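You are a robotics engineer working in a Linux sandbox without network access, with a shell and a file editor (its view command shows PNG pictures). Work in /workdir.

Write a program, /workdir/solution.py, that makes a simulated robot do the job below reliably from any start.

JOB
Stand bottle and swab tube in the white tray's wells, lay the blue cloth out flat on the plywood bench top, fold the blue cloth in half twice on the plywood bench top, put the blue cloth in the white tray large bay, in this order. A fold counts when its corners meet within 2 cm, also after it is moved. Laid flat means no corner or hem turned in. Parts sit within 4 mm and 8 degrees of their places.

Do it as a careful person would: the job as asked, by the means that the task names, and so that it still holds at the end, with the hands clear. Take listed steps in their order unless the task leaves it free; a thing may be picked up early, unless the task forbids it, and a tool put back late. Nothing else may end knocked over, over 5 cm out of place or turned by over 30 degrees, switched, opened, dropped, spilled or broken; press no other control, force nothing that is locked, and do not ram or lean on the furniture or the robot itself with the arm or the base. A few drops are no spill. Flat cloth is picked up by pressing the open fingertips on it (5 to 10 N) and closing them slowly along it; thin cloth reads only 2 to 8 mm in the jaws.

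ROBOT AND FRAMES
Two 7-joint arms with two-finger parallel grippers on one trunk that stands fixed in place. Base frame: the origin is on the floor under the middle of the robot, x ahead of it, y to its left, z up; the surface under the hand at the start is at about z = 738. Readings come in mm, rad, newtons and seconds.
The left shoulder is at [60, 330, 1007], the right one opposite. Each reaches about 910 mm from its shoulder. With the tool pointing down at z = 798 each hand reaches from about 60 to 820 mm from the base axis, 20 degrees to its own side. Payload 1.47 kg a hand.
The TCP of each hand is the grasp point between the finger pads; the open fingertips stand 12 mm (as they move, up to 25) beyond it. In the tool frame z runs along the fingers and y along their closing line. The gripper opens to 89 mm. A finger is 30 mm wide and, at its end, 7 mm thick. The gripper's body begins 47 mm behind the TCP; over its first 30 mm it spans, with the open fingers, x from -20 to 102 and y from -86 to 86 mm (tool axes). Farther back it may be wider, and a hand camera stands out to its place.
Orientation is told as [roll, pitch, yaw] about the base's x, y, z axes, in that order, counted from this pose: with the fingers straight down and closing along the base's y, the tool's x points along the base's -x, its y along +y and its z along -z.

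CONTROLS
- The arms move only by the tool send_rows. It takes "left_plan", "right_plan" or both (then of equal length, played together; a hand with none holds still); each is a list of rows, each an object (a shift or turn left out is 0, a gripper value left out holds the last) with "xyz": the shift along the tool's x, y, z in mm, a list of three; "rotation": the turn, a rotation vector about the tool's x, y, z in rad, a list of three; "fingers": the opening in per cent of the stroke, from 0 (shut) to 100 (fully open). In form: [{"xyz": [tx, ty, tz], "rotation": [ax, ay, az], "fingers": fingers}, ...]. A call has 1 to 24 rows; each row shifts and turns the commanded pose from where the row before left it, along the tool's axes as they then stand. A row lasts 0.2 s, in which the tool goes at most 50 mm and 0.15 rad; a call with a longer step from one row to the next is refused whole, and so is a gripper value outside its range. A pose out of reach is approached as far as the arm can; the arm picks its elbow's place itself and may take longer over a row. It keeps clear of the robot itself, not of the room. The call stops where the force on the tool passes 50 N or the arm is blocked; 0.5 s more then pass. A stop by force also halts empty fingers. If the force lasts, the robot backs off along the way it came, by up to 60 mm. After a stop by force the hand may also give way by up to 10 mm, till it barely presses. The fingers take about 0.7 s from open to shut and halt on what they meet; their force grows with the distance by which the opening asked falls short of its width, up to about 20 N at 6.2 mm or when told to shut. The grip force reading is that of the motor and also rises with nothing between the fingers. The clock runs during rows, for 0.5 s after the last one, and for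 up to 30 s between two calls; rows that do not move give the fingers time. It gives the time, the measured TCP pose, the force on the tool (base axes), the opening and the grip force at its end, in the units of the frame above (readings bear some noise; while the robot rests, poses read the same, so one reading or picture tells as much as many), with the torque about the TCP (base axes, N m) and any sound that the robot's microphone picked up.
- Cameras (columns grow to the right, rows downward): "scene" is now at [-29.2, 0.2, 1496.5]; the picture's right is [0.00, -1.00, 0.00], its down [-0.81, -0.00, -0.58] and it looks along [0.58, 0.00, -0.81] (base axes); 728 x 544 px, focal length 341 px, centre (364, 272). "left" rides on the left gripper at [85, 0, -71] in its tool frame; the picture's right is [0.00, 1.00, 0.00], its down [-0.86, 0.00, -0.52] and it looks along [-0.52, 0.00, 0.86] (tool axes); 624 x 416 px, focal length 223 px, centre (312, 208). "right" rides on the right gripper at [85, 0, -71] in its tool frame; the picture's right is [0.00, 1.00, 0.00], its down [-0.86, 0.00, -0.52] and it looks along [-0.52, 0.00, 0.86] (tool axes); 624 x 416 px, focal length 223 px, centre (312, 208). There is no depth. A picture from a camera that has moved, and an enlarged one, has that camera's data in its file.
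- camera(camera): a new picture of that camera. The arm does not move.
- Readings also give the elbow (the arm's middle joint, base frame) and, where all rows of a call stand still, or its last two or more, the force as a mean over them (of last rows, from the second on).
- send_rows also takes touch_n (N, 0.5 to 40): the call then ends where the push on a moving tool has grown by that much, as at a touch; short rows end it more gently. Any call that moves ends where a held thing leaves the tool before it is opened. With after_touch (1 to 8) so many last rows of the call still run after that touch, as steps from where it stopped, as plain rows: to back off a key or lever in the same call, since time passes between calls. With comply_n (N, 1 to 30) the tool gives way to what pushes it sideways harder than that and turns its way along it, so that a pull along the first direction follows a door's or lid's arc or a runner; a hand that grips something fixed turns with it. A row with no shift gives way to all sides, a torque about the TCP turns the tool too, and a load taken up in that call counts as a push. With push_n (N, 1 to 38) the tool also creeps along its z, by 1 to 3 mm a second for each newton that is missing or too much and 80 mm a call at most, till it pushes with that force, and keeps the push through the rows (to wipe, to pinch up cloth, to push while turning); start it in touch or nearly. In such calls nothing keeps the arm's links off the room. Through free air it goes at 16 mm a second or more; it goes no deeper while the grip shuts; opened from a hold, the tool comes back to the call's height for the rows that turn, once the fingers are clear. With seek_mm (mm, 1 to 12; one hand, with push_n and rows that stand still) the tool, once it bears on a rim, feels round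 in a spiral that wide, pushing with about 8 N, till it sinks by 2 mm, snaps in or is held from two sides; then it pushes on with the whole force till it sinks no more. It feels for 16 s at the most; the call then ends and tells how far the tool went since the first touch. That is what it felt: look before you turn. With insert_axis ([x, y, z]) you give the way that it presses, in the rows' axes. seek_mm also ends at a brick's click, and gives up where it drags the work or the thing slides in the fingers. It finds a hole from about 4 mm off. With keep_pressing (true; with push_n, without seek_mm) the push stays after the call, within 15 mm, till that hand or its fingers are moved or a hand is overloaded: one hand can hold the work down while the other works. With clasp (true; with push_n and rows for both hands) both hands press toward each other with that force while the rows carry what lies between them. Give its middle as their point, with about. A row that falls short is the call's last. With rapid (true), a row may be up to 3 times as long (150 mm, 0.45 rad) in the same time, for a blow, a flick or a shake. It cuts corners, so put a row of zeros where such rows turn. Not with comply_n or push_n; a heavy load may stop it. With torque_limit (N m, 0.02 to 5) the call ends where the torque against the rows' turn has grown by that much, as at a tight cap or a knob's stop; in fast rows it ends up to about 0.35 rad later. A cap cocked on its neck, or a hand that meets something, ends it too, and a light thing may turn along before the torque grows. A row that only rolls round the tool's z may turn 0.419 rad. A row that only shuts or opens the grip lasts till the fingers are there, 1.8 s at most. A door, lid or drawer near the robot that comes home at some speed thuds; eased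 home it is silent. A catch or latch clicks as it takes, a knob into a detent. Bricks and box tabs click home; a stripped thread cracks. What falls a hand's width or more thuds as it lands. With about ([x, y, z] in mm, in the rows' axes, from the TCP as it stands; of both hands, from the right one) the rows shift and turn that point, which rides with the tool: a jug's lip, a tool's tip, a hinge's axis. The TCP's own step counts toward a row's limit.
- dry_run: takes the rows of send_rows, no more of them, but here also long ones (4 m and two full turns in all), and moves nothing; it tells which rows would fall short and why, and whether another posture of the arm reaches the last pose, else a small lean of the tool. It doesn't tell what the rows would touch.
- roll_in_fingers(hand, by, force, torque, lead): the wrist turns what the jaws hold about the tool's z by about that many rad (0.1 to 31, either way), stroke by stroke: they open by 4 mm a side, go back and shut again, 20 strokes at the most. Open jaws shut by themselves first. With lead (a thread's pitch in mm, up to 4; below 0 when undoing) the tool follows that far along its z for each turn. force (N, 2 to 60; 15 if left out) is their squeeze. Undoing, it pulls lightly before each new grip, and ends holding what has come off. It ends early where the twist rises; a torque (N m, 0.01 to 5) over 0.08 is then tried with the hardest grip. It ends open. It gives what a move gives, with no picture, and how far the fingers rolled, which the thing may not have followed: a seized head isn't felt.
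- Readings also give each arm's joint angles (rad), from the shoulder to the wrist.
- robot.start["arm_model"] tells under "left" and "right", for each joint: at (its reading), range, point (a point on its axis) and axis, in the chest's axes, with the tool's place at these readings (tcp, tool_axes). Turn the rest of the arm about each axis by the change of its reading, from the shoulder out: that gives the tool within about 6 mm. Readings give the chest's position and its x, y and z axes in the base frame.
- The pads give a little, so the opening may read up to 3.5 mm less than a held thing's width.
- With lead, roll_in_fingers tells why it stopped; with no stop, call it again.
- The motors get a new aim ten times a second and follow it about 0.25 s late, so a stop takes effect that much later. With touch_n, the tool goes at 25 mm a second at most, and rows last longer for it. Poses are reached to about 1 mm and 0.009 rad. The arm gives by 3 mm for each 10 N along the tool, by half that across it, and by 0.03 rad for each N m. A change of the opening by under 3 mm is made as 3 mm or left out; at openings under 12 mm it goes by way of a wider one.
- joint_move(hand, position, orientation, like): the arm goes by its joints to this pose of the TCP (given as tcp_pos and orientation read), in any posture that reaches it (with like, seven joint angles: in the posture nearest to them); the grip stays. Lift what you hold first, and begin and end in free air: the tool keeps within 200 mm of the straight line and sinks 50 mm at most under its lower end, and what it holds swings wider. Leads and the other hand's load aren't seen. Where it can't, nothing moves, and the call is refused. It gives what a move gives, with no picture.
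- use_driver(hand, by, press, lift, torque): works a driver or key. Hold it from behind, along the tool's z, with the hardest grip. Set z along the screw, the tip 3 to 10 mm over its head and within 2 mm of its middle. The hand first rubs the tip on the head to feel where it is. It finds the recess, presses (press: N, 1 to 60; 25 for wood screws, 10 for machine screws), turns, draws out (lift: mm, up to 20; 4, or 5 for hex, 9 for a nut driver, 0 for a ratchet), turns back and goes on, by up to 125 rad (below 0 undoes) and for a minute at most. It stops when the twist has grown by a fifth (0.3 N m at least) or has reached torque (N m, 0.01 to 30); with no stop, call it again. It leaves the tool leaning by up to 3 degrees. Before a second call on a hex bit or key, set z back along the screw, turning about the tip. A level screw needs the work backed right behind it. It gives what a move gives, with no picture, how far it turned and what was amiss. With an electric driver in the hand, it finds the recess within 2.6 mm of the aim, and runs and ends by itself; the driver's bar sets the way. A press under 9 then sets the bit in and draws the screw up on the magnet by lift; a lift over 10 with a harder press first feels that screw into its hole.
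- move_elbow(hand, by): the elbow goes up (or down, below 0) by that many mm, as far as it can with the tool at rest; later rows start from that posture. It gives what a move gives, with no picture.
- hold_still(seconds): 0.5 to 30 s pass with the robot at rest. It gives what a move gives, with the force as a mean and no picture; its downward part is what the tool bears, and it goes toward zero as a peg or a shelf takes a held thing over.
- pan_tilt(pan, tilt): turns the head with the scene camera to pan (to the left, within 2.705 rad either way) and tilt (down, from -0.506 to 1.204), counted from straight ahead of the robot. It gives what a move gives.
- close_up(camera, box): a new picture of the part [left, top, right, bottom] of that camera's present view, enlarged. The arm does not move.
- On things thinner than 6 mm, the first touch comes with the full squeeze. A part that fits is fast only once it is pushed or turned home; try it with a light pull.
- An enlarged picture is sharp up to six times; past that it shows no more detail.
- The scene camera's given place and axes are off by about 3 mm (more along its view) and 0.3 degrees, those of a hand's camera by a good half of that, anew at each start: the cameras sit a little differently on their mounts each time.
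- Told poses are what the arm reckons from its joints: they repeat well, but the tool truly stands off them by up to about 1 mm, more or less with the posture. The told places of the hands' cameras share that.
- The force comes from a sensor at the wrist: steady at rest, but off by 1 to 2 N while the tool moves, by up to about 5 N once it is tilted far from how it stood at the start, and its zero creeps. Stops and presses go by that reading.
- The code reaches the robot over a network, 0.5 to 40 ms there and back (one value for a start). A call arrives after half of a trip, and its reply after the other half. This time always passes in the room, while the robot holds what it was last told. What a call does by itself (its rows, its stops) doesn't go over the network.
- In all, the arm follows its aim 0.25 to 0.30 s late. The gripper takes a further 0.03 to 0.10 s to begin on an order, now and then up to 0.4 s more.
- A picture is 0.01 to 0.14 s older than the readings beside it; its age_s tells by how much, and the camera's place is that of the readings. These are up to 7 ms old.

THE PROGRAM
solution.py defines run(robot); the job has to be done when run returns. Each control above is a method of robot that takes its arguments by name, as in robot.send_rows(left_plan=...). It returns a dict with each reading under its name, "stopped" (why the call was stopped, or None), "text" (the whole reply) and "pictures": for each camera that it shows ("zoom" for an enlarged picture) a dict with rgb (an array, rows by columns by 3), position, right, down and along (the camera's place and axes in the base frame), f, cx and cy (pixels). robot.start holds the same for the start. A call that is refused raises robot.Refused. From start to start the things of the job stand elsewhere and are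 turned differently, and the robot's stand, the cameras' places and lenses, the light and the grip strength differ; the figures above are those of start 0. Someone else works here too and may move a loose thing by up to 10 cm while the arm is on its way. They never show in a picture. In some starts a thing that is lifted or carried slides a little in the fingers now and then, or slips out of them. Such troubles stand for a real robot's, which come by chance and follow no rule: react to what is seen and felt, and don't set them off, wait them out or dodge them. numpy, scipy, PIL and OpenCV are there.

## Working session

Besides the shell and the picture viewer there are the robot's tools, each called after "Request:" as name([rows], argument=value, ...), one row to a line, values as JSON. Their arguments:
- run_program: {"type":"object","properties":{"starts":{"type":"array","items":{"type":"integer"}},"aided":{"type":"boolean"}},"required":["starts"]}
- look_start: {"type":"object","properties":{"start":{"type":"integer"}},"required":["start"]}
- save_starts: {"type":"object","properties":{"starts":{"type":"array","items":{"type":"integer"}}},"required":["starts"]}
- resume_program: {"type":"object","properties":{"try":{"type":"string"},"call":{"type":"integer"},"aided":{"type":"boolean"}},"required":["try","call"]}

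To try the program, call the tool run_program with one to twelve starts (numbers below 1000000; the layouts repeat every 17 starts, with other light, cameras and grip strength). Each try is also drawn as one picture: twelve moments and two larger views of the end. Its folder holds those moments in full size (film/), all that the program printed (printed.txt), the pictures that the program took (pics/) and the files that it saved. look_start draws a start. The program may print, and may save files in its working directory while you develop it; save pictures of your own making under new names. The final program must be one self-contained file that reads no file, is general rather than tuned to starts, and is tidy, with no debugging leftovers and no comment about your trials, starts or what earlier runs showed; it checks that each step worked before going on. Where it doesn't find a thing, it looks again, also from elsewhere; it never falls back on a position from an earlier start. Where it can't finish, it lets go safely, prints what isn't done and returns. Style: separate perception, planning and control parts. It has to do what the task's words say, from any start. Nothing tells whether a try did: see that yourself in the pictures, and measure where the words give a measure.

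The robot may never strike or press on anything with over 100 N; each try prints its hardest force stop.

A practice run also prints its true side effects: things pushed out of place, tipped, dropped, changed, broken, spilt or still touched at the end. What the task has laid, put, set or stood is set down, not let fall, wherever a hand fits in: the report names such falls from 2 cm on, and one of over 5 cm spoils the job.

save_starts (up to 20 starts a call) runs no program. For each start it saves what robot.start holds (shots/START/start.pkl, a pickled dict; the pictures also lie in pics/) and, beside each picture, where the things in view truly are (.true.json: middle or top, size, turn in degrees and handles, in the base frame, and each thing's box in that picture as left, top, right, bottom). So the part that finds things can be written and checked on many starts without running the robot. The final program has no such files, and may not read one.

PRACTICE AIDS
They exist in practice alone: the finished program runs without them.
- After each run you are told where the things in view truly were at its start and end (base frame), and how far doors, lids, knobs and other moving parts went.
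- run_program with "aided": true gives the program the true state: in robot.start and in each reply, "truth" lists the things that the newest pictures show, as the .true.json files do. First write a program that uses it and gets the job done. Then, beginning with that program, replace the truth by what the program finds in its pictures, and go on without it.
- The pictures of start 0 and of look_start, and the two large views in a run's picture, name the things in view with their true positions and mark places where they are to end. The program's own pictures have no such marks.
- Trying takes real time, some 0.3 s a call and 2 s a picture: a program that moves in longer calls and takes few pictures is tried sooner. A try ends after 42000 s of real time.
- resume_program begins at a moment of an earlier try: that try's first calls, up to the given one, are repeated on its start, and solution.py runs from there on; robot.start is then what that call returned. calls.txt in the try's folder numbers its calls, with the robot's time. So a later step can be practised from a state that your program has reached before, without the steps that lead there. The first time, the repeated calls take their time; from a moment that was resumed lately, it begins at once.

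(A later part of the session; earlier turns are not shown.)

View /workdir/tmp/m0.png

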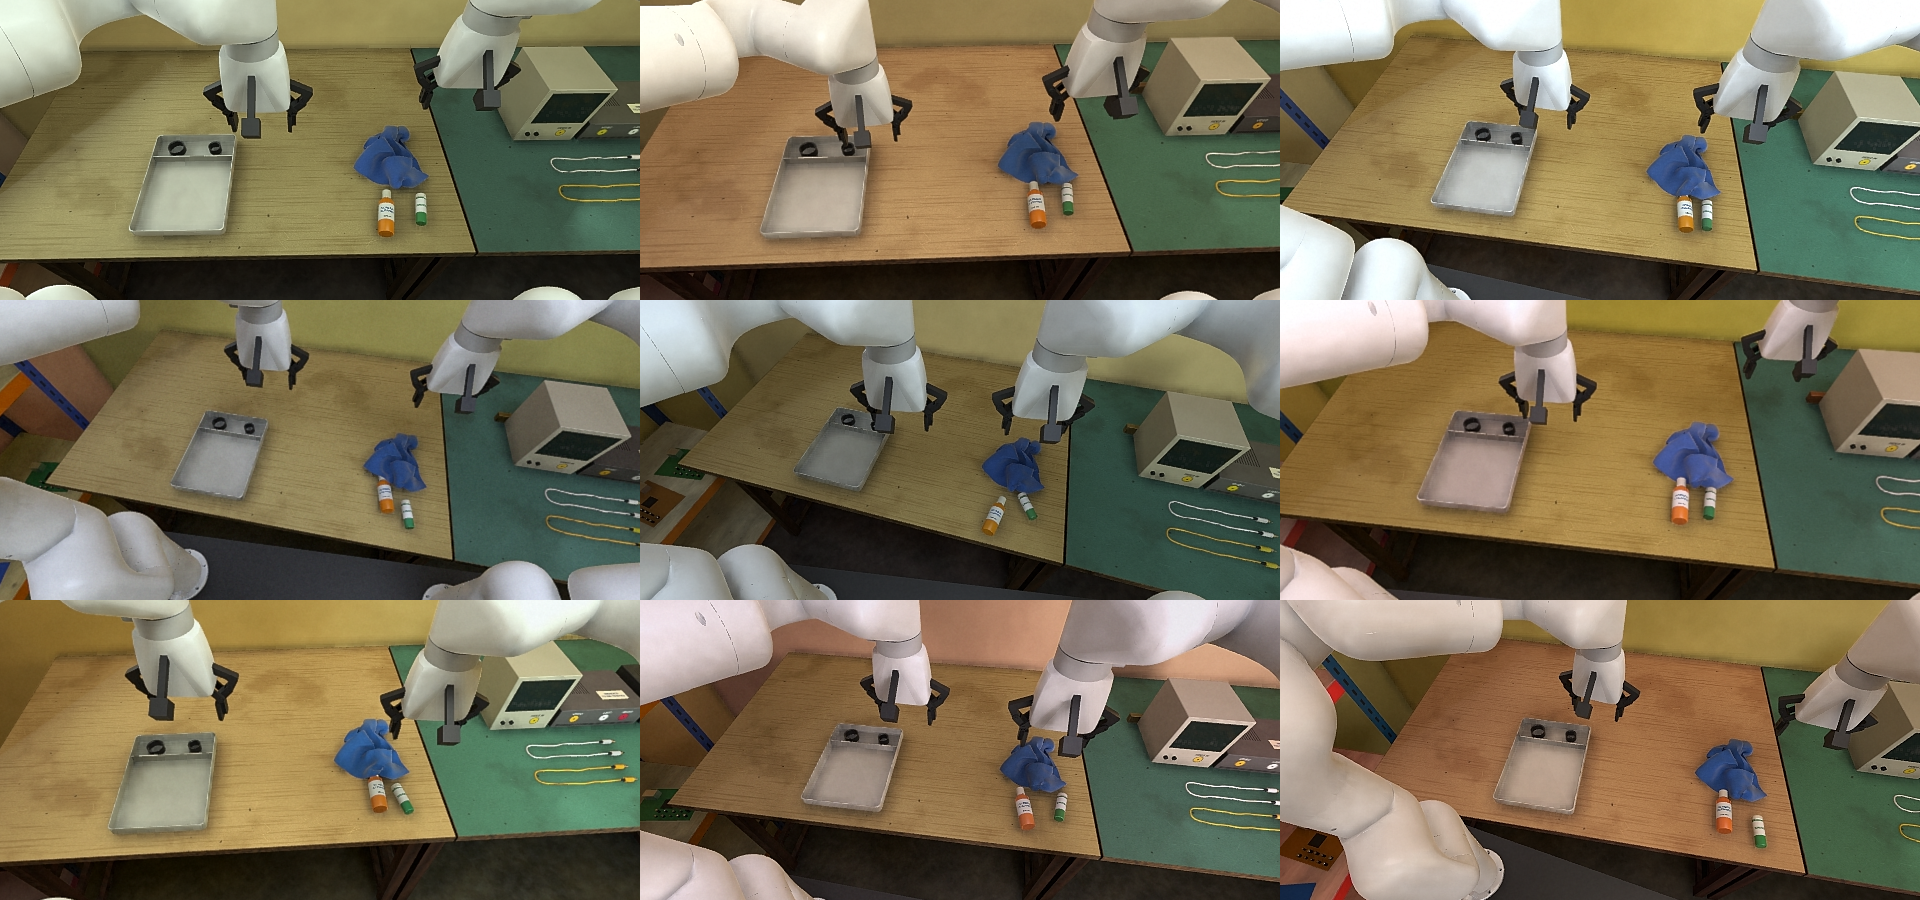

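View /workdir/tmp/m1.png

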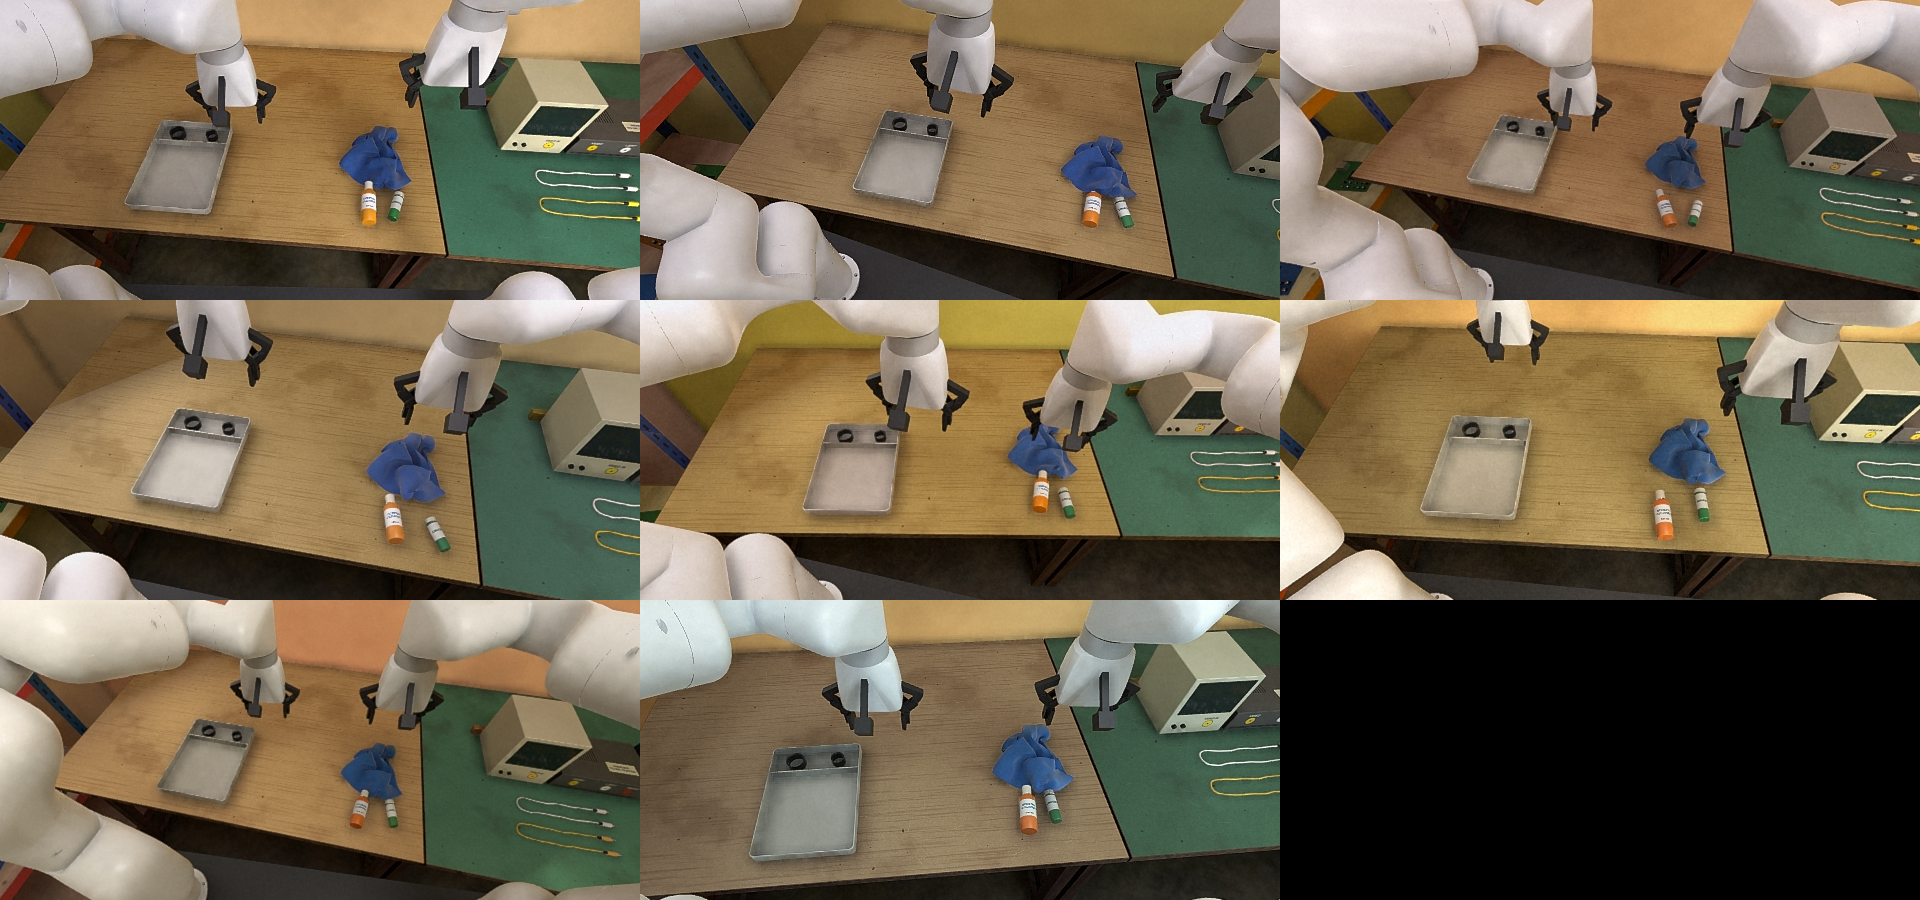

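```bash
mkdir -p /workdir/dev; cd /workdir; cat > dev/base.py <<'EOF'
import numpy as np, cv2, time, json
from scipy.spatial.transform import Rotation as Rot
R0 = np.diag([-1.0, 1.0, -1.0])
def rot(roll=0, pitch=0, yaw=0):
    return Rot.from_euler('xyz', [roll, pitch, yaw]).as_matrix() @ R0
def rpy(R):
    return Rot.from_matrix(R @ R0).as_euler('xyz')
class Ctl:
    def __init__(s, robot):
        s.r = robot; s.last = robot.start; s.n = 0
    def take(s, rep):
        if 'left_tcp_pos' in rep: s.last = rep
        return rep
    def pose(s, h):
        return np.array(s.last[h + '_tcp_pos'], float), rot(*s.last[h + '_orientation'])
    def rows(s, p0, Ra, p1, Rb, n, fingers=None):
        rv = Rot.from_matrix(Ra.T @ Rb).as_rotvec() / n
        out = []; R = Ra.copy(); d = (np.array(p1) - p0) / n
        for i in range(n):
            row = {'xyz': (R.T @ d).tolist(), 'rotation': rv.tolist()}
            if fingers is not None: row['fingers'] = fingers
            out.append(row); R = R @ Rot.from_rotvec(rv).as_matrix()
        return out
    def move(s, goals, step=40, turn=0.13, fingers=None, **kw):
        st = {h: s.pose(h) for h in goals}
        n = 1
        for h, (p, R) in goals.items():
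            R = st[h][1] if R is None else R
            n = max(n, int(np.ceil(np.linalg.norm(np.array(p) - st[h][0]) / step)), int(np.ceil(Rot.from_matrix(st[h][1].T @ R).magnitude() / turn)))
        plans = {h: s.rows(st[h][0], st[h][1], p, st[h][1] if R is None else R, n, fingers) for h, (p, R) in goals.items()}
        for i in range(0, n, 24):
            rep = s.take(s.r.send_rows(**{h + '_plan': pl[i:i + 24] for h, pl in plans.items()}, **kw))
            if rep['stopped']:
                print('stopped', rep['stopped']); break
        return rep
    def grip(s, h, pct, n=1):
        return s.take(s.r.send_rows(**{h + '_plan': [{'fingers': pct}] * n}))
EOF
cat > dev/e1.py <<'EOF'
def run(robot):
    c = Ctl(robot)
    print([k for k in dir(robot) if not k.startswith('_')])
    t=time.time()
    r = robot.close_up(camera='scene', box=[400, 210, 520, 345]); print(r['text'], r['pictures'].keys(), {k:(v if k!='rgb' else v.shape) for k,v in r['pictures']['zoom'].items()})
    r = robot.close_up(camera='scene', box=[180, 220, 310, 345])
    r = c.move({'right': ([430, -240, 900], rot()), 'left': ([600, 300, 880], rot())}); print(r['text'], r.get('pictures', {}).keys())
    r = robot.camera(camera='right'); print(r['text'])
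    r = robot.close_up(camera='right', box=[200, 30, 420, 250]); print({k:(v if k!='rgb' else v.shape) for k,v in r['pictures']['zoom'].items()})
    r = robot.camera(camera='left')
    r = robot.close_up(camera='left', box=[200, 30, 420, 250])
    r = c.move({'right': ([580, -240, 930], rot())}); print(r['text'])
    r = robot.camera(camera='right')
    r = robot.close_up(camera='right', box=[162, 0, 462, 280])
    print(r['truth'])
    r = robot.dry_run(right_plan=[{'xyz':[0,500,0]}]); print(r)
EOF
cat dev/base.py dev/e1.py > solution.py
```

```text
(no output)
```

Request:
run_program(starts=[0], aided=true)

```text
start 0: the program ran to its end; ended at 5 s after 11 calls; force stops 0; side effects: none; picture: runs/003_start0/film.png
truly, at the start (base frame, mm): orange cleaner bottle middle [381.0, -198.0, 757.0], turned -98.0 degrees; green swab tube middle [392.0, -288.0, 751.0], turned -100.0 degrees; blue cloth middle [565.0, -233.0, 760.0], its own corners [[686.0, -295.0, 739.0], [641.0, -213.0, 739.0], [492.0, -171.0, 742.0], [517.0, -290.0, 759.0]], 27% lying open; plywood bench top top [669.0, 214.0, 738.0], turned -89.0 degrees; white tray large bay top [434.0, 308.0, 742.0], turned -89.0 degrees; white cleaning tray middle [471.0, 309.0, 753.0], turned -89.0 degrees
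truly, at the end (base frame, mm): orange cleaner bottle middle [381.0, -198.0, 757.0], turned -98.0 degrees; green swab tube middle [392.0, -288.0, 751.0], turned -100.0 degrees; blue cloth middle [565.0, -233.0, 760.0], its own corners [[686.0, -295.0, 739.0], [641.0, -213.0, 739.0], [492.0, -171.0, 742.0], [517.0, -290.0, 759.0]], 27% lying open; plywood bench top top [669.0, 214.0, 738.0], turned -89.0 degrees; white tray large bay top [434.0, 308.0, 742.0], turned -89.0 degrees; white cleaning tray middle [471.0, 309.0, 753.0], turned -89.0 degrees
of: [5.934, -0.698]
chest position: [0.2, 0.1, 1006.8]
chest axes: [[1.0, 0.0001, -0.0001], [-0.0001, 1.0, 0.0], [0.0001, 0.0, 1.0]]
head pan, tilt: [0.002, 0.948]
[{'name': 'orange cleaner bottle', 'centre': [381.0, -198.0, 757.0], 'size': [37.0, 37.0, 121.0], 'yaw': -98.0, 'tilt': 90, 'foot_top_z': [738.0, 776.0]}, {'name': 'green swab tube', 'centre': [392.0, -288.0, 751.0], 'size': [26.0, 26.0, 82.0], 'yaw': -100.0, 'tilt': 90, 'foot_top_z': [738.0, 765.0]}, {'name': 'blue cloth', 'centre': [565.0, -233.0, 760.0], 'corners': [[501.0, -145.0, 750.0], [493.0, -328.0, 752.0], [686.0, -295.0, 739.0], [611.0, -174.0, 756.0]], 'top_z': 804.0, 'own_corners': [[686.0, -295.0, 739.0], [641.0, -213.0, 739.0], [492.0, -171.0, 742.0], [517.0, -290.0, 759.0]], 'lies_open': 0.27}, {'name': 'plywood bench top', 'top': [669.0, 214.0, 738.0], 'size': [1200.0, 790.0], 'yaw': -89.0}, {'name': 'white tray large bay', 'top': [434.0, 308.0, 742.0], 'size': [219.0, 223.0], 'yaw': -89.0}, {'name': 'white cleaning tray', 'centre': [471.0, 309.0, 753.0], 'size': [224.0, 303.0, 29.0], 'yaw': -89.0, 'tilt': 0, 'foot_top_z': [738.0, 768.0]}]
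{'stopped': None, 'text': 'right hand would fall short: row 1 (row 1: joint 1 at its end (1 is at the shoulder); short by 218.0 mm and 0.0 rad; no clear posture reaches the last pose from here)', 'right hand would fall short': 'row 1 (row 1: joint 1 at its end (1 is at the shoulder); short by 218.0 mm and 0.0 rad; no clear posture reaches the last pose from here)', 'truth': [{'name': 'orange cleaner bottle', 'centre': [381.0, -198.0, 757.0], 'size': [37.0, 37.0, 121.0], 'yaw': -98.0, 'tilt': 90, 'foot_top_z': [738.0, 776.0]}, {'name': 'green swab tube', 'centre': [392.0, -288.0, 751.0], 'size': [26.0, 26.0, 82.0], 'yaw': -100.0, 'tilt': 90, 'foot_top_z': [738.0, 765.0]}, {'name': 'blue cloth', 'centre': [565.0, -233.0, 760.0], 'corners': [[501.0, -145.0, 750.0], [493.0, -328.0, 752.0], [686.0, -295.0, 739.0], [611.0, -174.0, 756.0]], 'top_z': 804.0, 'own_corners': [[686.0, -295.0, 739.0], [641.0, -213.0, 739.0], [492.0, -171.0, 742.0], [517.0, -290.0, 759.0]], 'lies_open': 0.27}, {'name': 'plywood bench top', 'top': [669.0, 214.0, 738.0], 'size': [1200.0, 790.0], 'yaw': -89.0}, {'name': 'white tray large bay', 'top': [434.0, 308.0, 742.0], 'size': [219.0, 223.0], 'yaw': -89.0}, {'name': 'white cleaning tray', 'centre': [471.0, 309.0, 753.0], 'size': [224.0, 303.0, 29.0], 'yaw': -89.0, 'tilt': 0, 'foot_top_z': [738.0, 768.0]}], 'pictures': {}}
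```

```bash
cd /workdir/runs/003_start0; ls -R . ; cat calls.txt; cut -c1-400 printed.txt | head -90
```

```text
.:
calls.txt
film
film.png
pics
printed.txt
solution.py

./film:
00_0s.png
01_0s.png
02_0s.png
03_0s.png
04_0s.png
05_0s.png
06_5s.png
07_5s.png
08_5s.png
09_5s.png
10_5s.png
11_5s.png

./pics:
000_left.json
000_left.png
000_right.json
000_right.png
000_scene.json
000_scene.png
001_zoom.json
001_zoom.png
002_zoom.json
002_zoom.png
004_right.json
004_right.png
005_zoom.json
005_zoom.png
006_left.json
006_left.png
007_zoom.json
007_zoom.png
009_right.json
009_right.png
010_zoom.json
010_zoom.png
1 0.1 s close_up
2 0.1 s close_up
3 2.9 s send_rows
4 2.9 s camera
5 2.9 s close_up
6 3.0 s camera
7 3.0 s close_up
8 4.4 s send_rows
9 4.5 s camera
10 4.5 s close_up
11 4.5 s dry_run
['Refused', 'start']
4.03 times; it has an f, cx and cy of its own dict_keys(['zoom']) {'position': array([-2.9200e+01,  2.0000e-01,  1.4965e+03]), 'right': array([ 0.0023, -1.    ,  0.    ]), 'down': array([-0.8117, -0.0019, -0.5841]), 'along': array([ 0.5841,  0.0013, -0.8117]), 'f': 1372.8, 'cx': -22.8, 'cy': 249.8, 'age_s': 0.049, 'rgb': (544, 728, 3)}
time: 2.9
left_tcp_pos: [600.2, 300.3, 879.6]
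left_orientation: [0.0, 0.002, 0.002]
left_wrist_force: [0.2, -0.3, 0.2]
left_wrist_torque: [0.05, 0.03, 0.0]
left_opening: 89.0
left_grasp_force: 0.0
left_joint angles: [-0.023, 0.328, 0.086, 1.88, -0.035, 0.937, -3.061]
left_elbow: [203.9, 329.0, 1268.0]
right_tcp_pos: [430.0, -239.8, 900.4]
right_orientation: [0.0, -0.002, 0.0]
right_wrist_force: [-0.1, 0.3, 0.2]
right_wrist_torque: [-0.05, -0.01, 0.0]
right_opening: 89.0
right_grasp_force: 0.1
right_joint angles: [1.559, -0.654, -1.215, 2.421, -0.698, 1.096, -2.351]
right_elbow: [107.1, -493.9, 1251.1]
left joints allow a turn about the tool's z of: [0.0, -6.283]
right joints allow a turn about the tool's z of: [5.934, -0.873]
chest position: [0.1, 0.1, 1006.8]
chest axes: [[1.0, 0.0, 0.0], [0.0, 1.0, 0.0], [0.0, 0.0, 1.0]]
head pan, tilt: [0.002, 0.948] dict_keys([])
taken
{'position': array([ 345.7, -238.6,  970.6]), 'right': array([ 3.2e-03,  1.0e+00, -2.0e-04]), 'down': array([ 0.8548, -0.0026,  0.519 ]), 'along': array([ 0.519 , -0.0018, -0.8548]), 'f': 422.3, 'cx': 315.8, 'cy': 336.6, 'age_s': 0.043, 'rgb': (416, 624, 3)}
time: 4.4
left_tcp_pos: [600.0, 299.8, 879.9]
left_orientation: [0.0, 0.0, 0.0]
left_wrist_force: [0.0, 0.1, -0.1]
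left_wrist_torque: [-0.01, -0.01, 0.0]
left_opening: 89.0
left_grasp_force: 0.0
left_joint angles: [-0.021, 0.325, 0.086, 1.883, -0.035, 0.934, -3.061]
left_elbow: [203.0, 329.1, 1268.1]
right_tcp_pos: [580.4, -239.8, 929.2]
right_orientation: [0.002, 0.005, 0.0]
right_wrist_force: [0.0, 0.4, 0.1]
right_wrist_torque: [-0.05, -0.01, 0.01]
right_opening: 89.0
right_grasp_force: 0.0
right_joint angles: [2.22, -0.658, -1.792, 1.824, -0.679, 1.241, -2.512]
right_elbow: [215.0, -449.1, 1232.0]
right joints allow a turn about the tool's z of: [5.934, -0.698]
chest position: [0.2, 0.1, 1006.8]
chest axes: [[1.0, 0.0001, -0.0001], [-0.0001, 1.0, 0.0], [0.0001, 0.0, 1.0]]
head pan, tilt: [0.002, 0.948]
[{'name': 'orange cleaner bottle', 'centre': [381.0, -198.0, 757.0], 'size': [37.0, 37.0, 121.0], 'yaw': -98.0, 'tilt': 90, 'foot_top_z': [738.0, 776.0]}, {'name': 'green swab tube', 'centre': [392.0, -288.0, 751.0], 'size': [26.0, 26.0, 82.0], 'yaw': -100.0, 'tilt': 90, 'foot_top_z': [738.0, 765.0]}, {'name': 'blue cloth', 'centre': [565.0, -233.0, 760.0], 'corners': [[501.0, -145.0, 750.0], [493
{'stopped': None, 'text': 'right hand would fall short: row 1 (row 1: joint 1 at its end (1 is at the shoulder); short by 218.0 mm and 0.0 rad; no clear posture reaches the last pose from here)', 'right hand would fall short': 'row 1 (row 1: joint 1 at its end (1 is at the shoulder); short by 218.0 mm and 0.0 rad; no clear posture reaches the last pose from here)', 'truth': [{'name': 'orange clean
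```

```bash
cd /workdir; cat > dev/mont.py <<'EOF'
import sys, cv2, numpy as np
def mont(files, out, cols=2, w=None):
    ims=[cv2.imread(f) for f in files]
    if w is None: w=ims[0].shape[1]
    h=int(w*max(i.shape[0]/i.shape[1] for i in ims))
    res=[]
    for f,i in zip(files,ims):
        s=w/i.shape[1]; j=cv2.resize(i,(w,min(h,int(i.shape[0]*s))),interpolation=cv2.INTER_AREA if s<1 else cv2.INTER_CUBIC)
        k=np.zeros((h,w,3),np.uint8); k[:j.shape[0]]=j
        p=f.split('/'); lab=(p[-3][-14:]+'/' if len(p)>2 else '')+p[-1][:-4]
        cv2.putText(k,lab,(3,14),0,0.45,(0,0,0),3); cv2.putText(k,lab,(3,14),0,0.45,(0,255,255),1); res.append(k)
    while len(res)%cols: res.append(res[0]*0)
    cv2.imwrite(out,np.vstack([np.hstack(res[i:i+cols]) for i in range(0,len(res),cols)]))
if __name__=='__main__':
    mont(sys.argv[4:],sys.argv[1],int(sys.argv[2]),int(sys.argv[3]))
EOF
P=runs/003_start0/pics; python3 dev/mont.py tmp/a.png 3 624 $P/001_zoom.png $P/002_zoom.png $P/004_right.png $P/005_zoom.png $P/006_left.png $P/007_zoom.png $P/009_right.png $P/010_zoom.png
```

```text
(no output)
```

View /workdir/tmp/a.png

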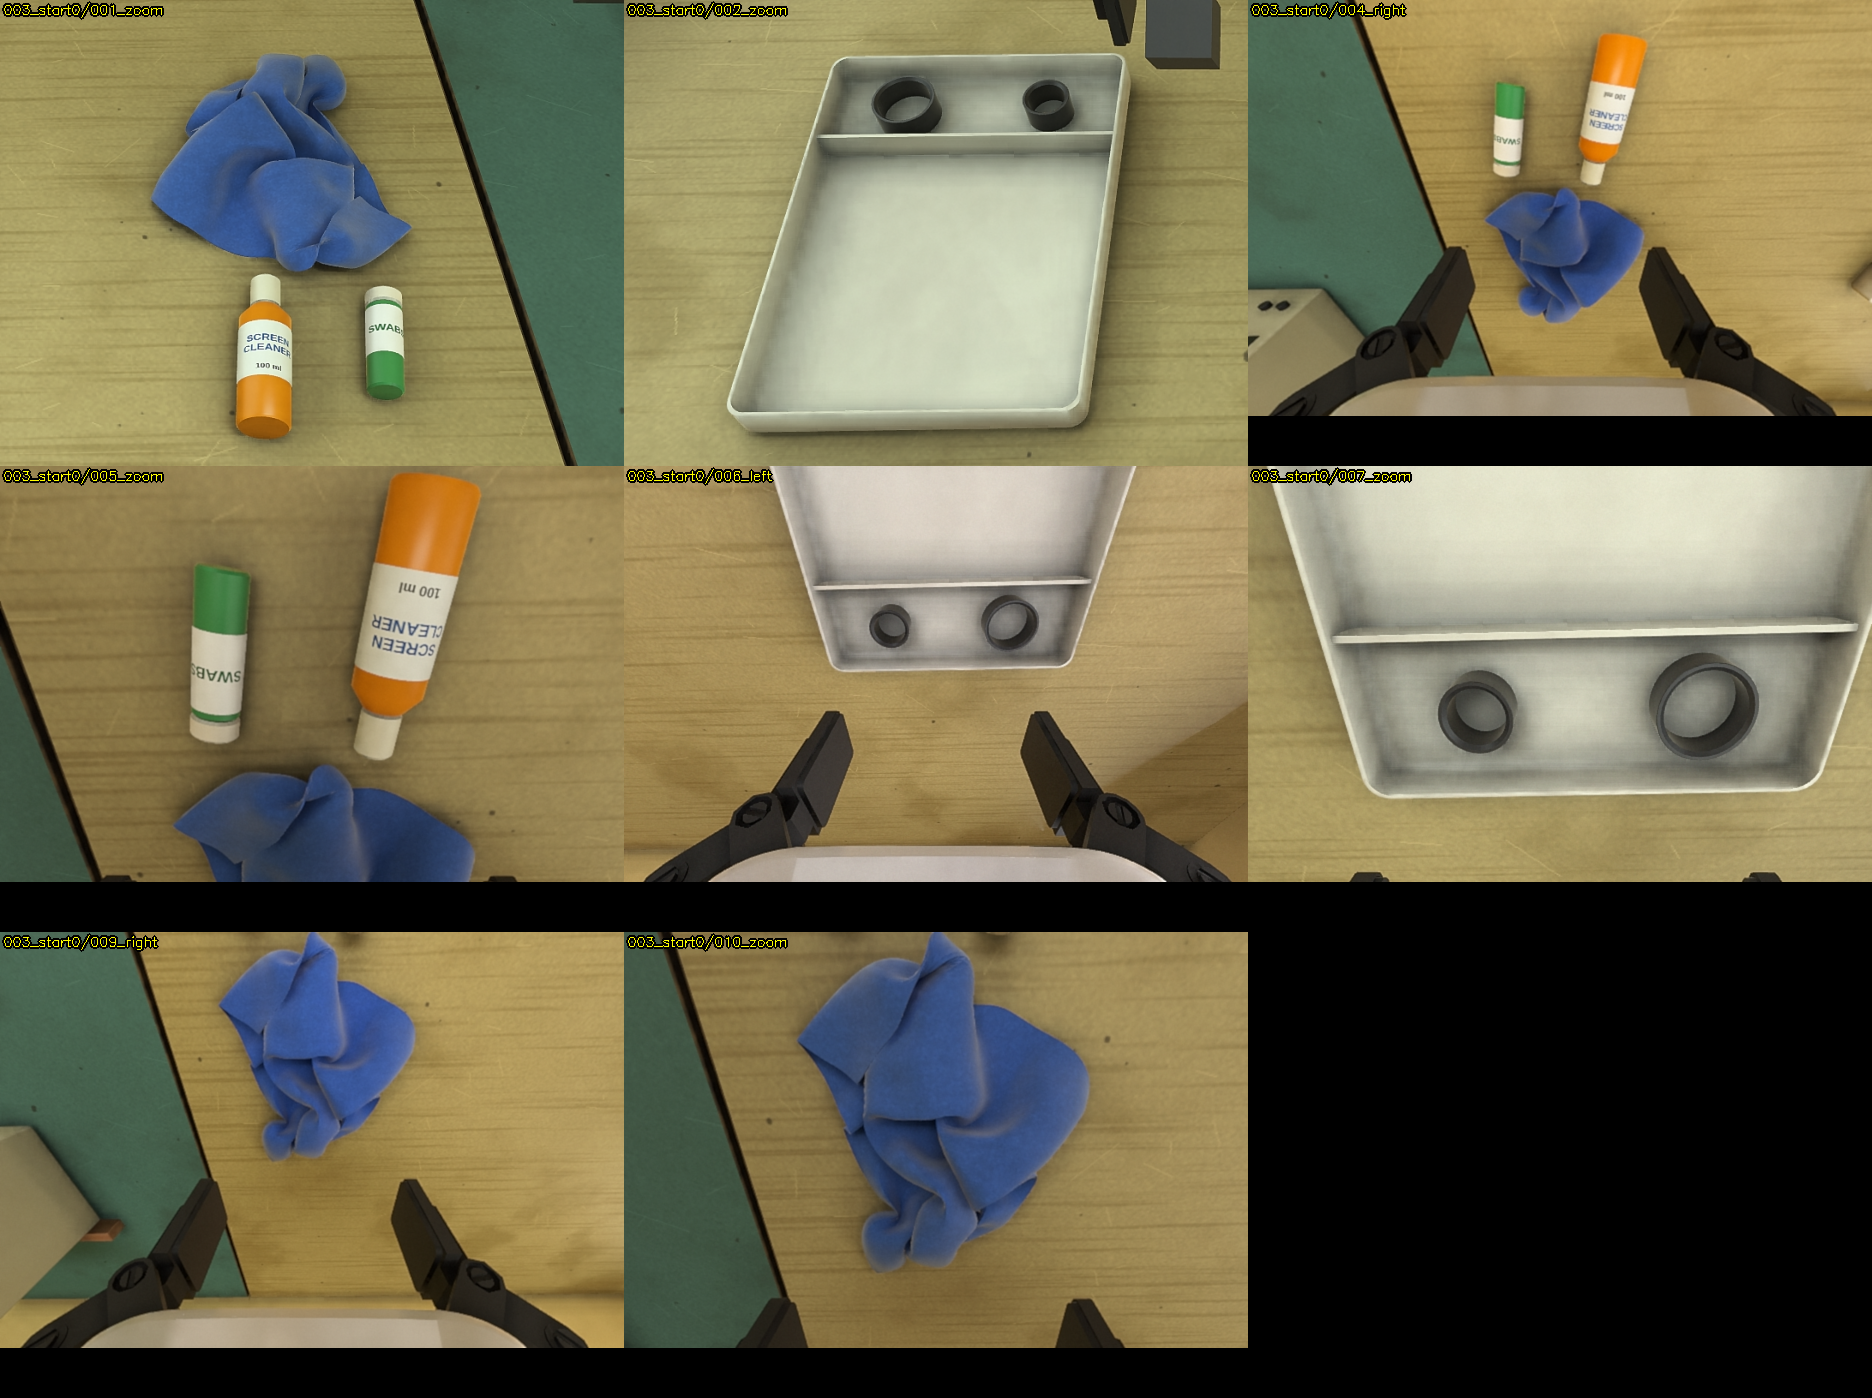

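View /workdir/runs/003_start0/film.png

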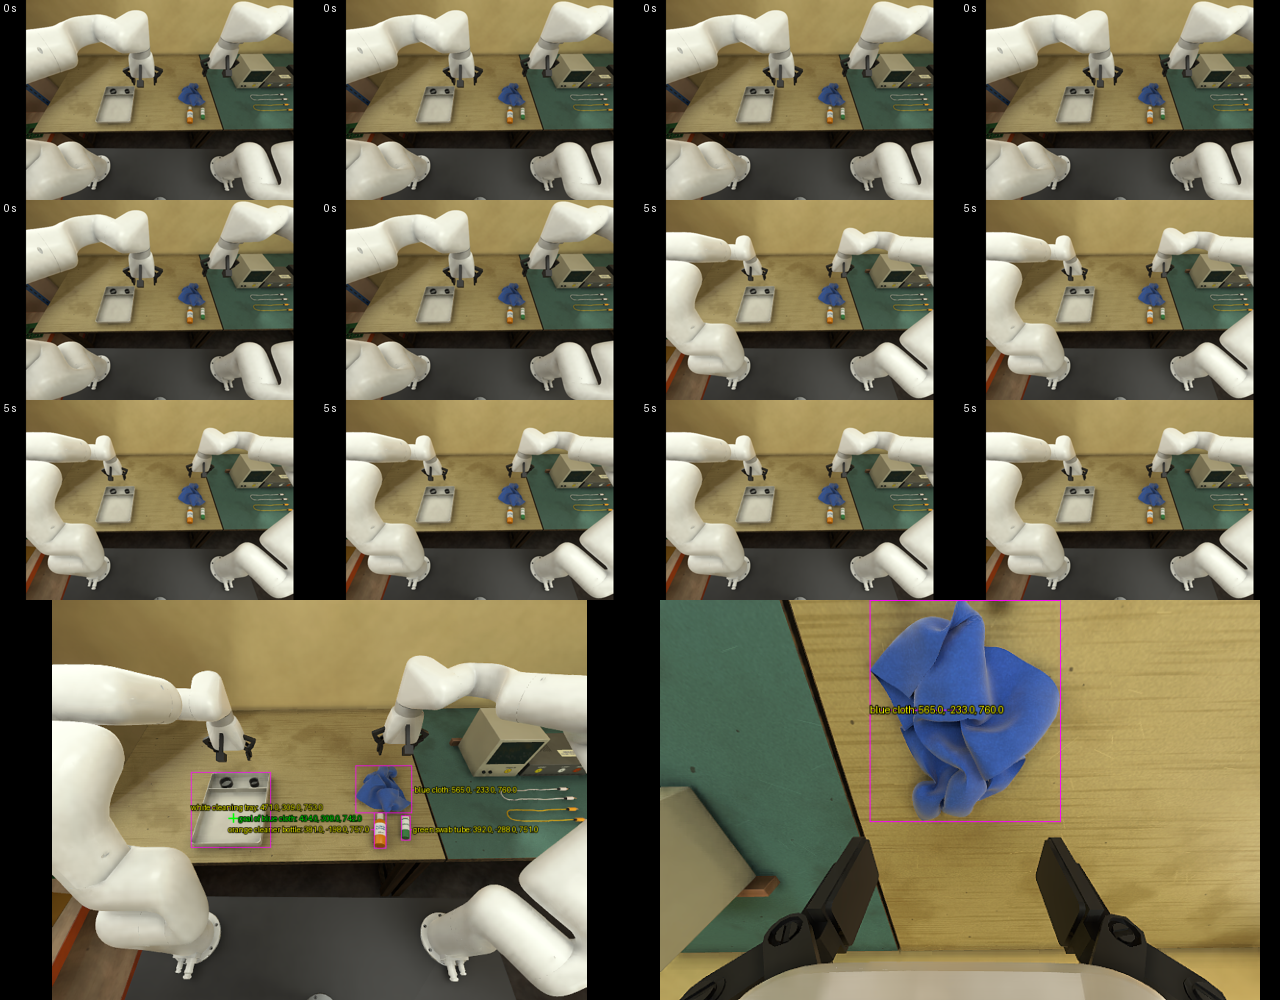

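```bash
cd /workdir; cat > dev/e2.py <<'EOF'
def cl(r):
    for t in r.get('truth', []):
        if 'cloth' in t['name']: return t
def show(r, h):
    t = cl(r)
    print(r['time'], r['stopped'], r[h+'_tcp_pos'], r[h+'_wrist_force'], r[h+'_opening'], r[h+'_grasp_force'], t and (t['own_corners'], t['lies_open']))
def run(robot):
    c = Ctl(robot)
    t0=time.time()
    show(c.move({'right': ([600, -240, 850], rot()), 'left': ([450, 250, 1000], rot())}, fingers=60), 'right')
    r = c.move({'right': ([600, -240, 740], rot())}, step=10, touch_n=6); show(r,'right'); print(r['text'])
    robot.camera(camera='right')
    r = c.take(robot.send_rows(right_plan=[{'fingers': f} for f in np.linspace(55,0,10)]+[{}]*2, push_n=6)); show(r,'right'); print(r['text'])
    robot.camera(camera='right')
    r = c.move({'right': ([600, -240, 900], rot())}, step=20); show(r,'right')
    robot.camera(camera='scene')
    r = c.move({'right': ([560, -100, 1130], rot())}, step=25); show(r,'right')
    robot.close_up(camera='scene', box=[280,120,560,330])
    robot.camera(camera='right')
    r = c.take(robot.hold_still(seconds=2)); show(r,'right')
    robot.close_up(camera='scene', box=[280,120,560,330])
    r = c.move({'right': ([650, -100, 1050], rot())}, step=25); show(r,'right')
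    r = c.move({'right': ([350, -100, 770], rot())}, step=20); show(r,'right')
    robot.camera(camera='scene')
    r = c.grip('right', 60, 3); show(r,'right')
    r = c.move({'right': ([350, -300, 1000], rot())}, step=40); show(r,'right')
    robot.close_up(camera='scene', box=[280,160,560,370])
    print('wall', time.time()-t0)
EOF
cat dev/base.py dev/e2.py > solution.py
```

```text
(no output)
```

Request:
run_program(starts=[0], aided=true)

```text
start 0: the program ran to its end; ended at 36 s after 18 calls; force stops 0; side effects: none; picture: runs/004_start0/film.png
truly, at the start (base frame, mm): orange cleaner bottle middle [381.0, -198.0, 757.0], turned -98.0 degrees; green swab tube middle [392.0, -288.0, 751.0], turned -100.0 degrees; blue cloth middle [565.0, -233.0, 760.0], its own corners [[686.0, -295.0, 739.0], [641.0, -213.0, 739.0], [492.0, -171.0, 742.0], [517.0, -290.0, 759.0]], 27% lying open; plywood bench top top [669.0, 214.0, 738.0], turned -89.0 degrees; white tray large bay top [434.0, 308.0, 742.0], turned -89.0 degrees; white cleaning tray middle [471.0, 309.0, 753.0], turned -89.0 degrees
truly, at the end (base frame, mm): orange cleaner bottle middle [381.0, -198.0, 757.0], turned -98.0 degrees; green swab tube middle [392.0, -288.0, 751.0], turned -100.0 degrees; blue cloth middle [372.0, -100.0, 753.0], its own corners [[416.0, -163.0, 771.0], [439.0, -16.0, 739.0], [412.0, -39.0, 739.0], [470.0, -174.0, 743.0]], 22% lying open; plywood bench top top [669.0, 214.0, 738.0], turned -89.0 degrees; white tray large bay top [434.0, 308.0, 742.0], turned -89.0 degrees; white cleaning tray middle [471.0, 309.0, 753.0], turned -89.0 degrees
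on: [0.1, -0.1, 1006.8]
chest axes: [[1.0, 0.0, 0.0], [0.0, 1.0, 0.0001], [0.0, -0.0001, 1.0]]
head pan, tilt: [0.002, 0.948]
stopped in row 9 (right hand): the force on the tool changed by as much as was asked; the commanded pose now lies on the row's line, as far along as the tool got
16.9 None [602.3, -240.3, 770.2] [0.9, -0.7, 5.9] 7.0 9.4 ([[697.0, -256.0, 751.0], [645.0, -214.0, 739.0], [493.0, -166.0, 739.0], [509.0, -304.0, 745.0]], 0.27)
time: 16.9
left_tcp_pos: [449.8, 250.0, 1000.2]
left_orientation: [0.0, 0.0, 0.0]
left_wrist_force: [0.0, -0.2, 0.3]
left_mean force: [0.02, -0.18, 0.31]
left_wrist_torque: [0.03, 0.0, 0.0]
left_opening: 52.8
left_grasp_force: 0.1
left_joint angles: [0.588, -0.279, -0.349, 2.215, -0.101, 1.192, -2.852]
left_elbow: [42.1, 363.0, 1302.1]
right_tcp_pos: [602.3, -240.3, 770.2]
right_orientation: [0.002, -0.007, -0.005]
right_wrist_force: [0.9, -0.7, 5.9]
right_mean force: [0.37, -0.04, 5.85]
right_wrist_torque: [0.04, -0.01, -0.01]
right_opening: 7.0
right_grasp_force: 9.4
right_joint angles: [2.421, -0.902, -2.098, 1.852, -0.953, 0.981, -2.384]
right_elbow: [275.1, -459.0, 1167.9]
right joints allow a turn about the tool's z of: [5.76, -0.698]
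chest position: [-0.0, 0.0, 1006.8]
chest axes: [[1.0, 0.0, 0.0001], [0.0, 1.0, 0.0], [-0.0001, 0.0, 1.0]]
head pan, tilt: [0.002, 0.948]
18.9 None [599.2, -238.7, 897.3] [-0.1, 0.4, -0.2] 2.6 20.0 ([[625.0, -305.0, 846.0], [643.0, -221.0, 739.0], [564.0, -200.0, 748.0], [536.0, -334.0, 739.0]], 0.17)
21.8 None [559.5, -99.5, 1128.5] [0.3, -0.1, -0.5] 2.6 19.8 ([[584.0, -166.0, 1077.0], [601.0, -97.0, 959.0], [531.0, -68.0, 978.0], [514.0, -154.0, 929.0]], 0.14)
24.4 None [559.3, -99.2, 1128.5] [0.0, 0.0, -0.2] 2.6 19.9 ([[584.0, -166.0, 1077.0], [597.0, -92.0, 958.0], [528.0, -62.0, 979.0], [517.0, -158.0, 930.0]], 0.14)
26.0 None [649.6, -99.6, 1049.8] [0.1, 0.1, 0.1] 2.6 19.5 ([[674.0, -166.0, 999.0], [681.0, -97.0, 878.0], [615.0, -59.0, 901.0], [611.0, -159.0, 852.0]], 0.14)
30.8 None [351.1, -99.3, 773.7] [2.1, -0.6, 7.7] 2.6 19.7 ([[422.0, -159.0, 769.0], [447.0, -28.0, 739.0], [420.0, -50.0, 739.0], [471.0, -173.0, 743.0]], 0.21)
33.7 None [351.1, -98.9, 775.0] [0.3, -0.1, 0.5] 53.1 0.0 ([[418.0, -160.0, 774.0], [445.0, -19.0, 739.0], [416.0, -39.0, 739.0], [470.0, -173.0, 744.0]], 0.21)
35.9 None [349.0, -299.5, 997.1] [0.0, 0.1, 0.1] 53.8 0.0 ([[416.0, -163.0, 771.0], [439.0, -16.0, 739.0], [412.0, -39.0, 739.0], [470.0, -174.0, 743.0]], 0.22)
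wall 180.13700556755066
```

```bash
cd /workdir; D=$(ls -d runs/* | tail -1); cat $D/printed.txt | grep -v '^left\|chest\|head'; python3 dev/mont.py tmp/a.png 3 624 $(ls $D/pics/*.png | tail -n +4)
```

```text
2.4 None [599.4, -239.7, 849.9] [0.1, 0.3, 0.4] 52.8 0.1 ([[686.0, -295.0, 739.0], [641.0, -213.0, 739.0], [492.0, -171.0, 742.0], [517.0, -290.0, 759.0]], 0.27)
stopped stopped in row 9 (right hand): the force on the tool changed by as much as was asked; the commanded pose now lies on the row's line, as far along as the tool got
6.4 stopped in row 9 (right hand): the force on the tool changed by as much as was asked; the commanded pose now lies on the row's line, as far along as the tool got [601.3, -239.7, 773.5] [0.0, 0.1, 0.1] 52.8 0.0 ([[701.0, -262.0, 739.0], [642.0, -214.0, 739.0], [488.0, -165.0, 744.0], [517.0, -292.0, 754.0]], 0.28)
time: 6.4
right_tcp_pos: [601.3, -239.7, 773.5]
right_orientation: [0.0, -0.002, -0.002]
right_wrist_force: [0.0, 0.1, 0.1]
right_wrist_torque: [-0.01, 0.0, 0.0]
right_opening: 52.8
right_grasp_force: 0.0
right_joint angles: [2.424, -0.894, -2.098, 1.85, -0.939, 0.988, -2.393]
right_elbow: [274.1, -456.9, 1170.0]
right joints allow a turn about the tool's z of: [5.76, -0.698]
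stopped in row 9 (right hand): the force on the tool changed by as much as was asked; the commanded pose now lies on the row's line, as far along as the tool got
16.9 None [602.3, -240.3, 770.2] [0.9, -0.7, 5.9] 7.0 9.4 ([[697.0, -256.0, 751.0], [645.0, -214.0, 739.0], [493.0, -166.0, 739.0], [509.0, -304.0, 745.0]], 0.27)
time: 16.9
right_tcp_pos: [602.3, -240.3, 770.2]
right_orientation: [0.002, -0.007, -0.005]
right_wrist_force: [0.9, -0.7, 5.9]
right_mean force: [0.37, -0.04, 5.85]
right_wrist_torque: [0.04, -0.01, -0.01]
right_opening: 7.0
right_grasp_force: 9.4
right_joint angles: [2.421, -0.902, -2.098, 1.852, -0.953, 0.981, -2.384]
right_elbow: [275.1, -459.0, 1167.9]
right joints allow a turn about the tool's z of: [5.76, -0.698]
18.9 None [599.2, -238.7, 897.3] [-0.1, 0.4, -0.2] 2.6 20.0 ([[625.0, -305.0, 846.0], [643.0, -221.0, 739.0], [564.0, -200.0, 748.0], [536.0, -334.0, 739.0]], 0.17)
21.8 None [559.5, -99.5, 1128.5] [0.3, -0.1, -0.5] 2.6 19.8 ([[584.0, -166.0, 1077.0], [601.0, -97.0, 959.0], [531.0, -68.0, 978.0], [514.0, -154.0, 929.0]], 0.14)
24.4 None [559.3, -99.2, 1128.5] [0.0, 0.0, -0.2] 2.6 19.9 ([[584.0, -166.0, 1077.0], [597.0, -92.0, 958.0], [528.0, -62.0, 979.0], [517.0, -158.0, 930.0]], 0.14)
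26.0 None [649.6, -99.6, 1049.8] [0.1, 0.1, 0.1] 2.6 19.5 ([[674.0, -166.0, 999.0], [681.0, -97.0, 878.0], [615.0, -59.0, 901.0], [611.0, -159.0, 852.0]], 0.14)
30.8 None [351.1, -99.3, 773.7] [2.1, -0.6, 7.7] 2.6 19.7 ([[422.0, -159.0, 769.0], [447.0, -28.0, 739.0], [420.0, -50.0, 739.0], [471.0, -173.0, 743.0]], 0.21)
33.7 None [351.1, -98.9, 775.0] [0.3, -0.1, 0.5] 53.1 0.0 ([[418.0, -160.0, 774.0], [445.0, -19.0, 739.0], [416.0, -39.0, 739.0], [470.0, -173.0, 744.0]], 0.21)
35.9 None [349.0, -299.5, 997.1] [0.0, 0.1, 0.1] 53.8 0.0 ([[416.0, -163.0, 771.0], [439.0, -16.0, 739.0], [412.0, -39.0, 739.0], [470.0, -174.0, 743.0]], 0.22)
wall 180.13700556755066
```

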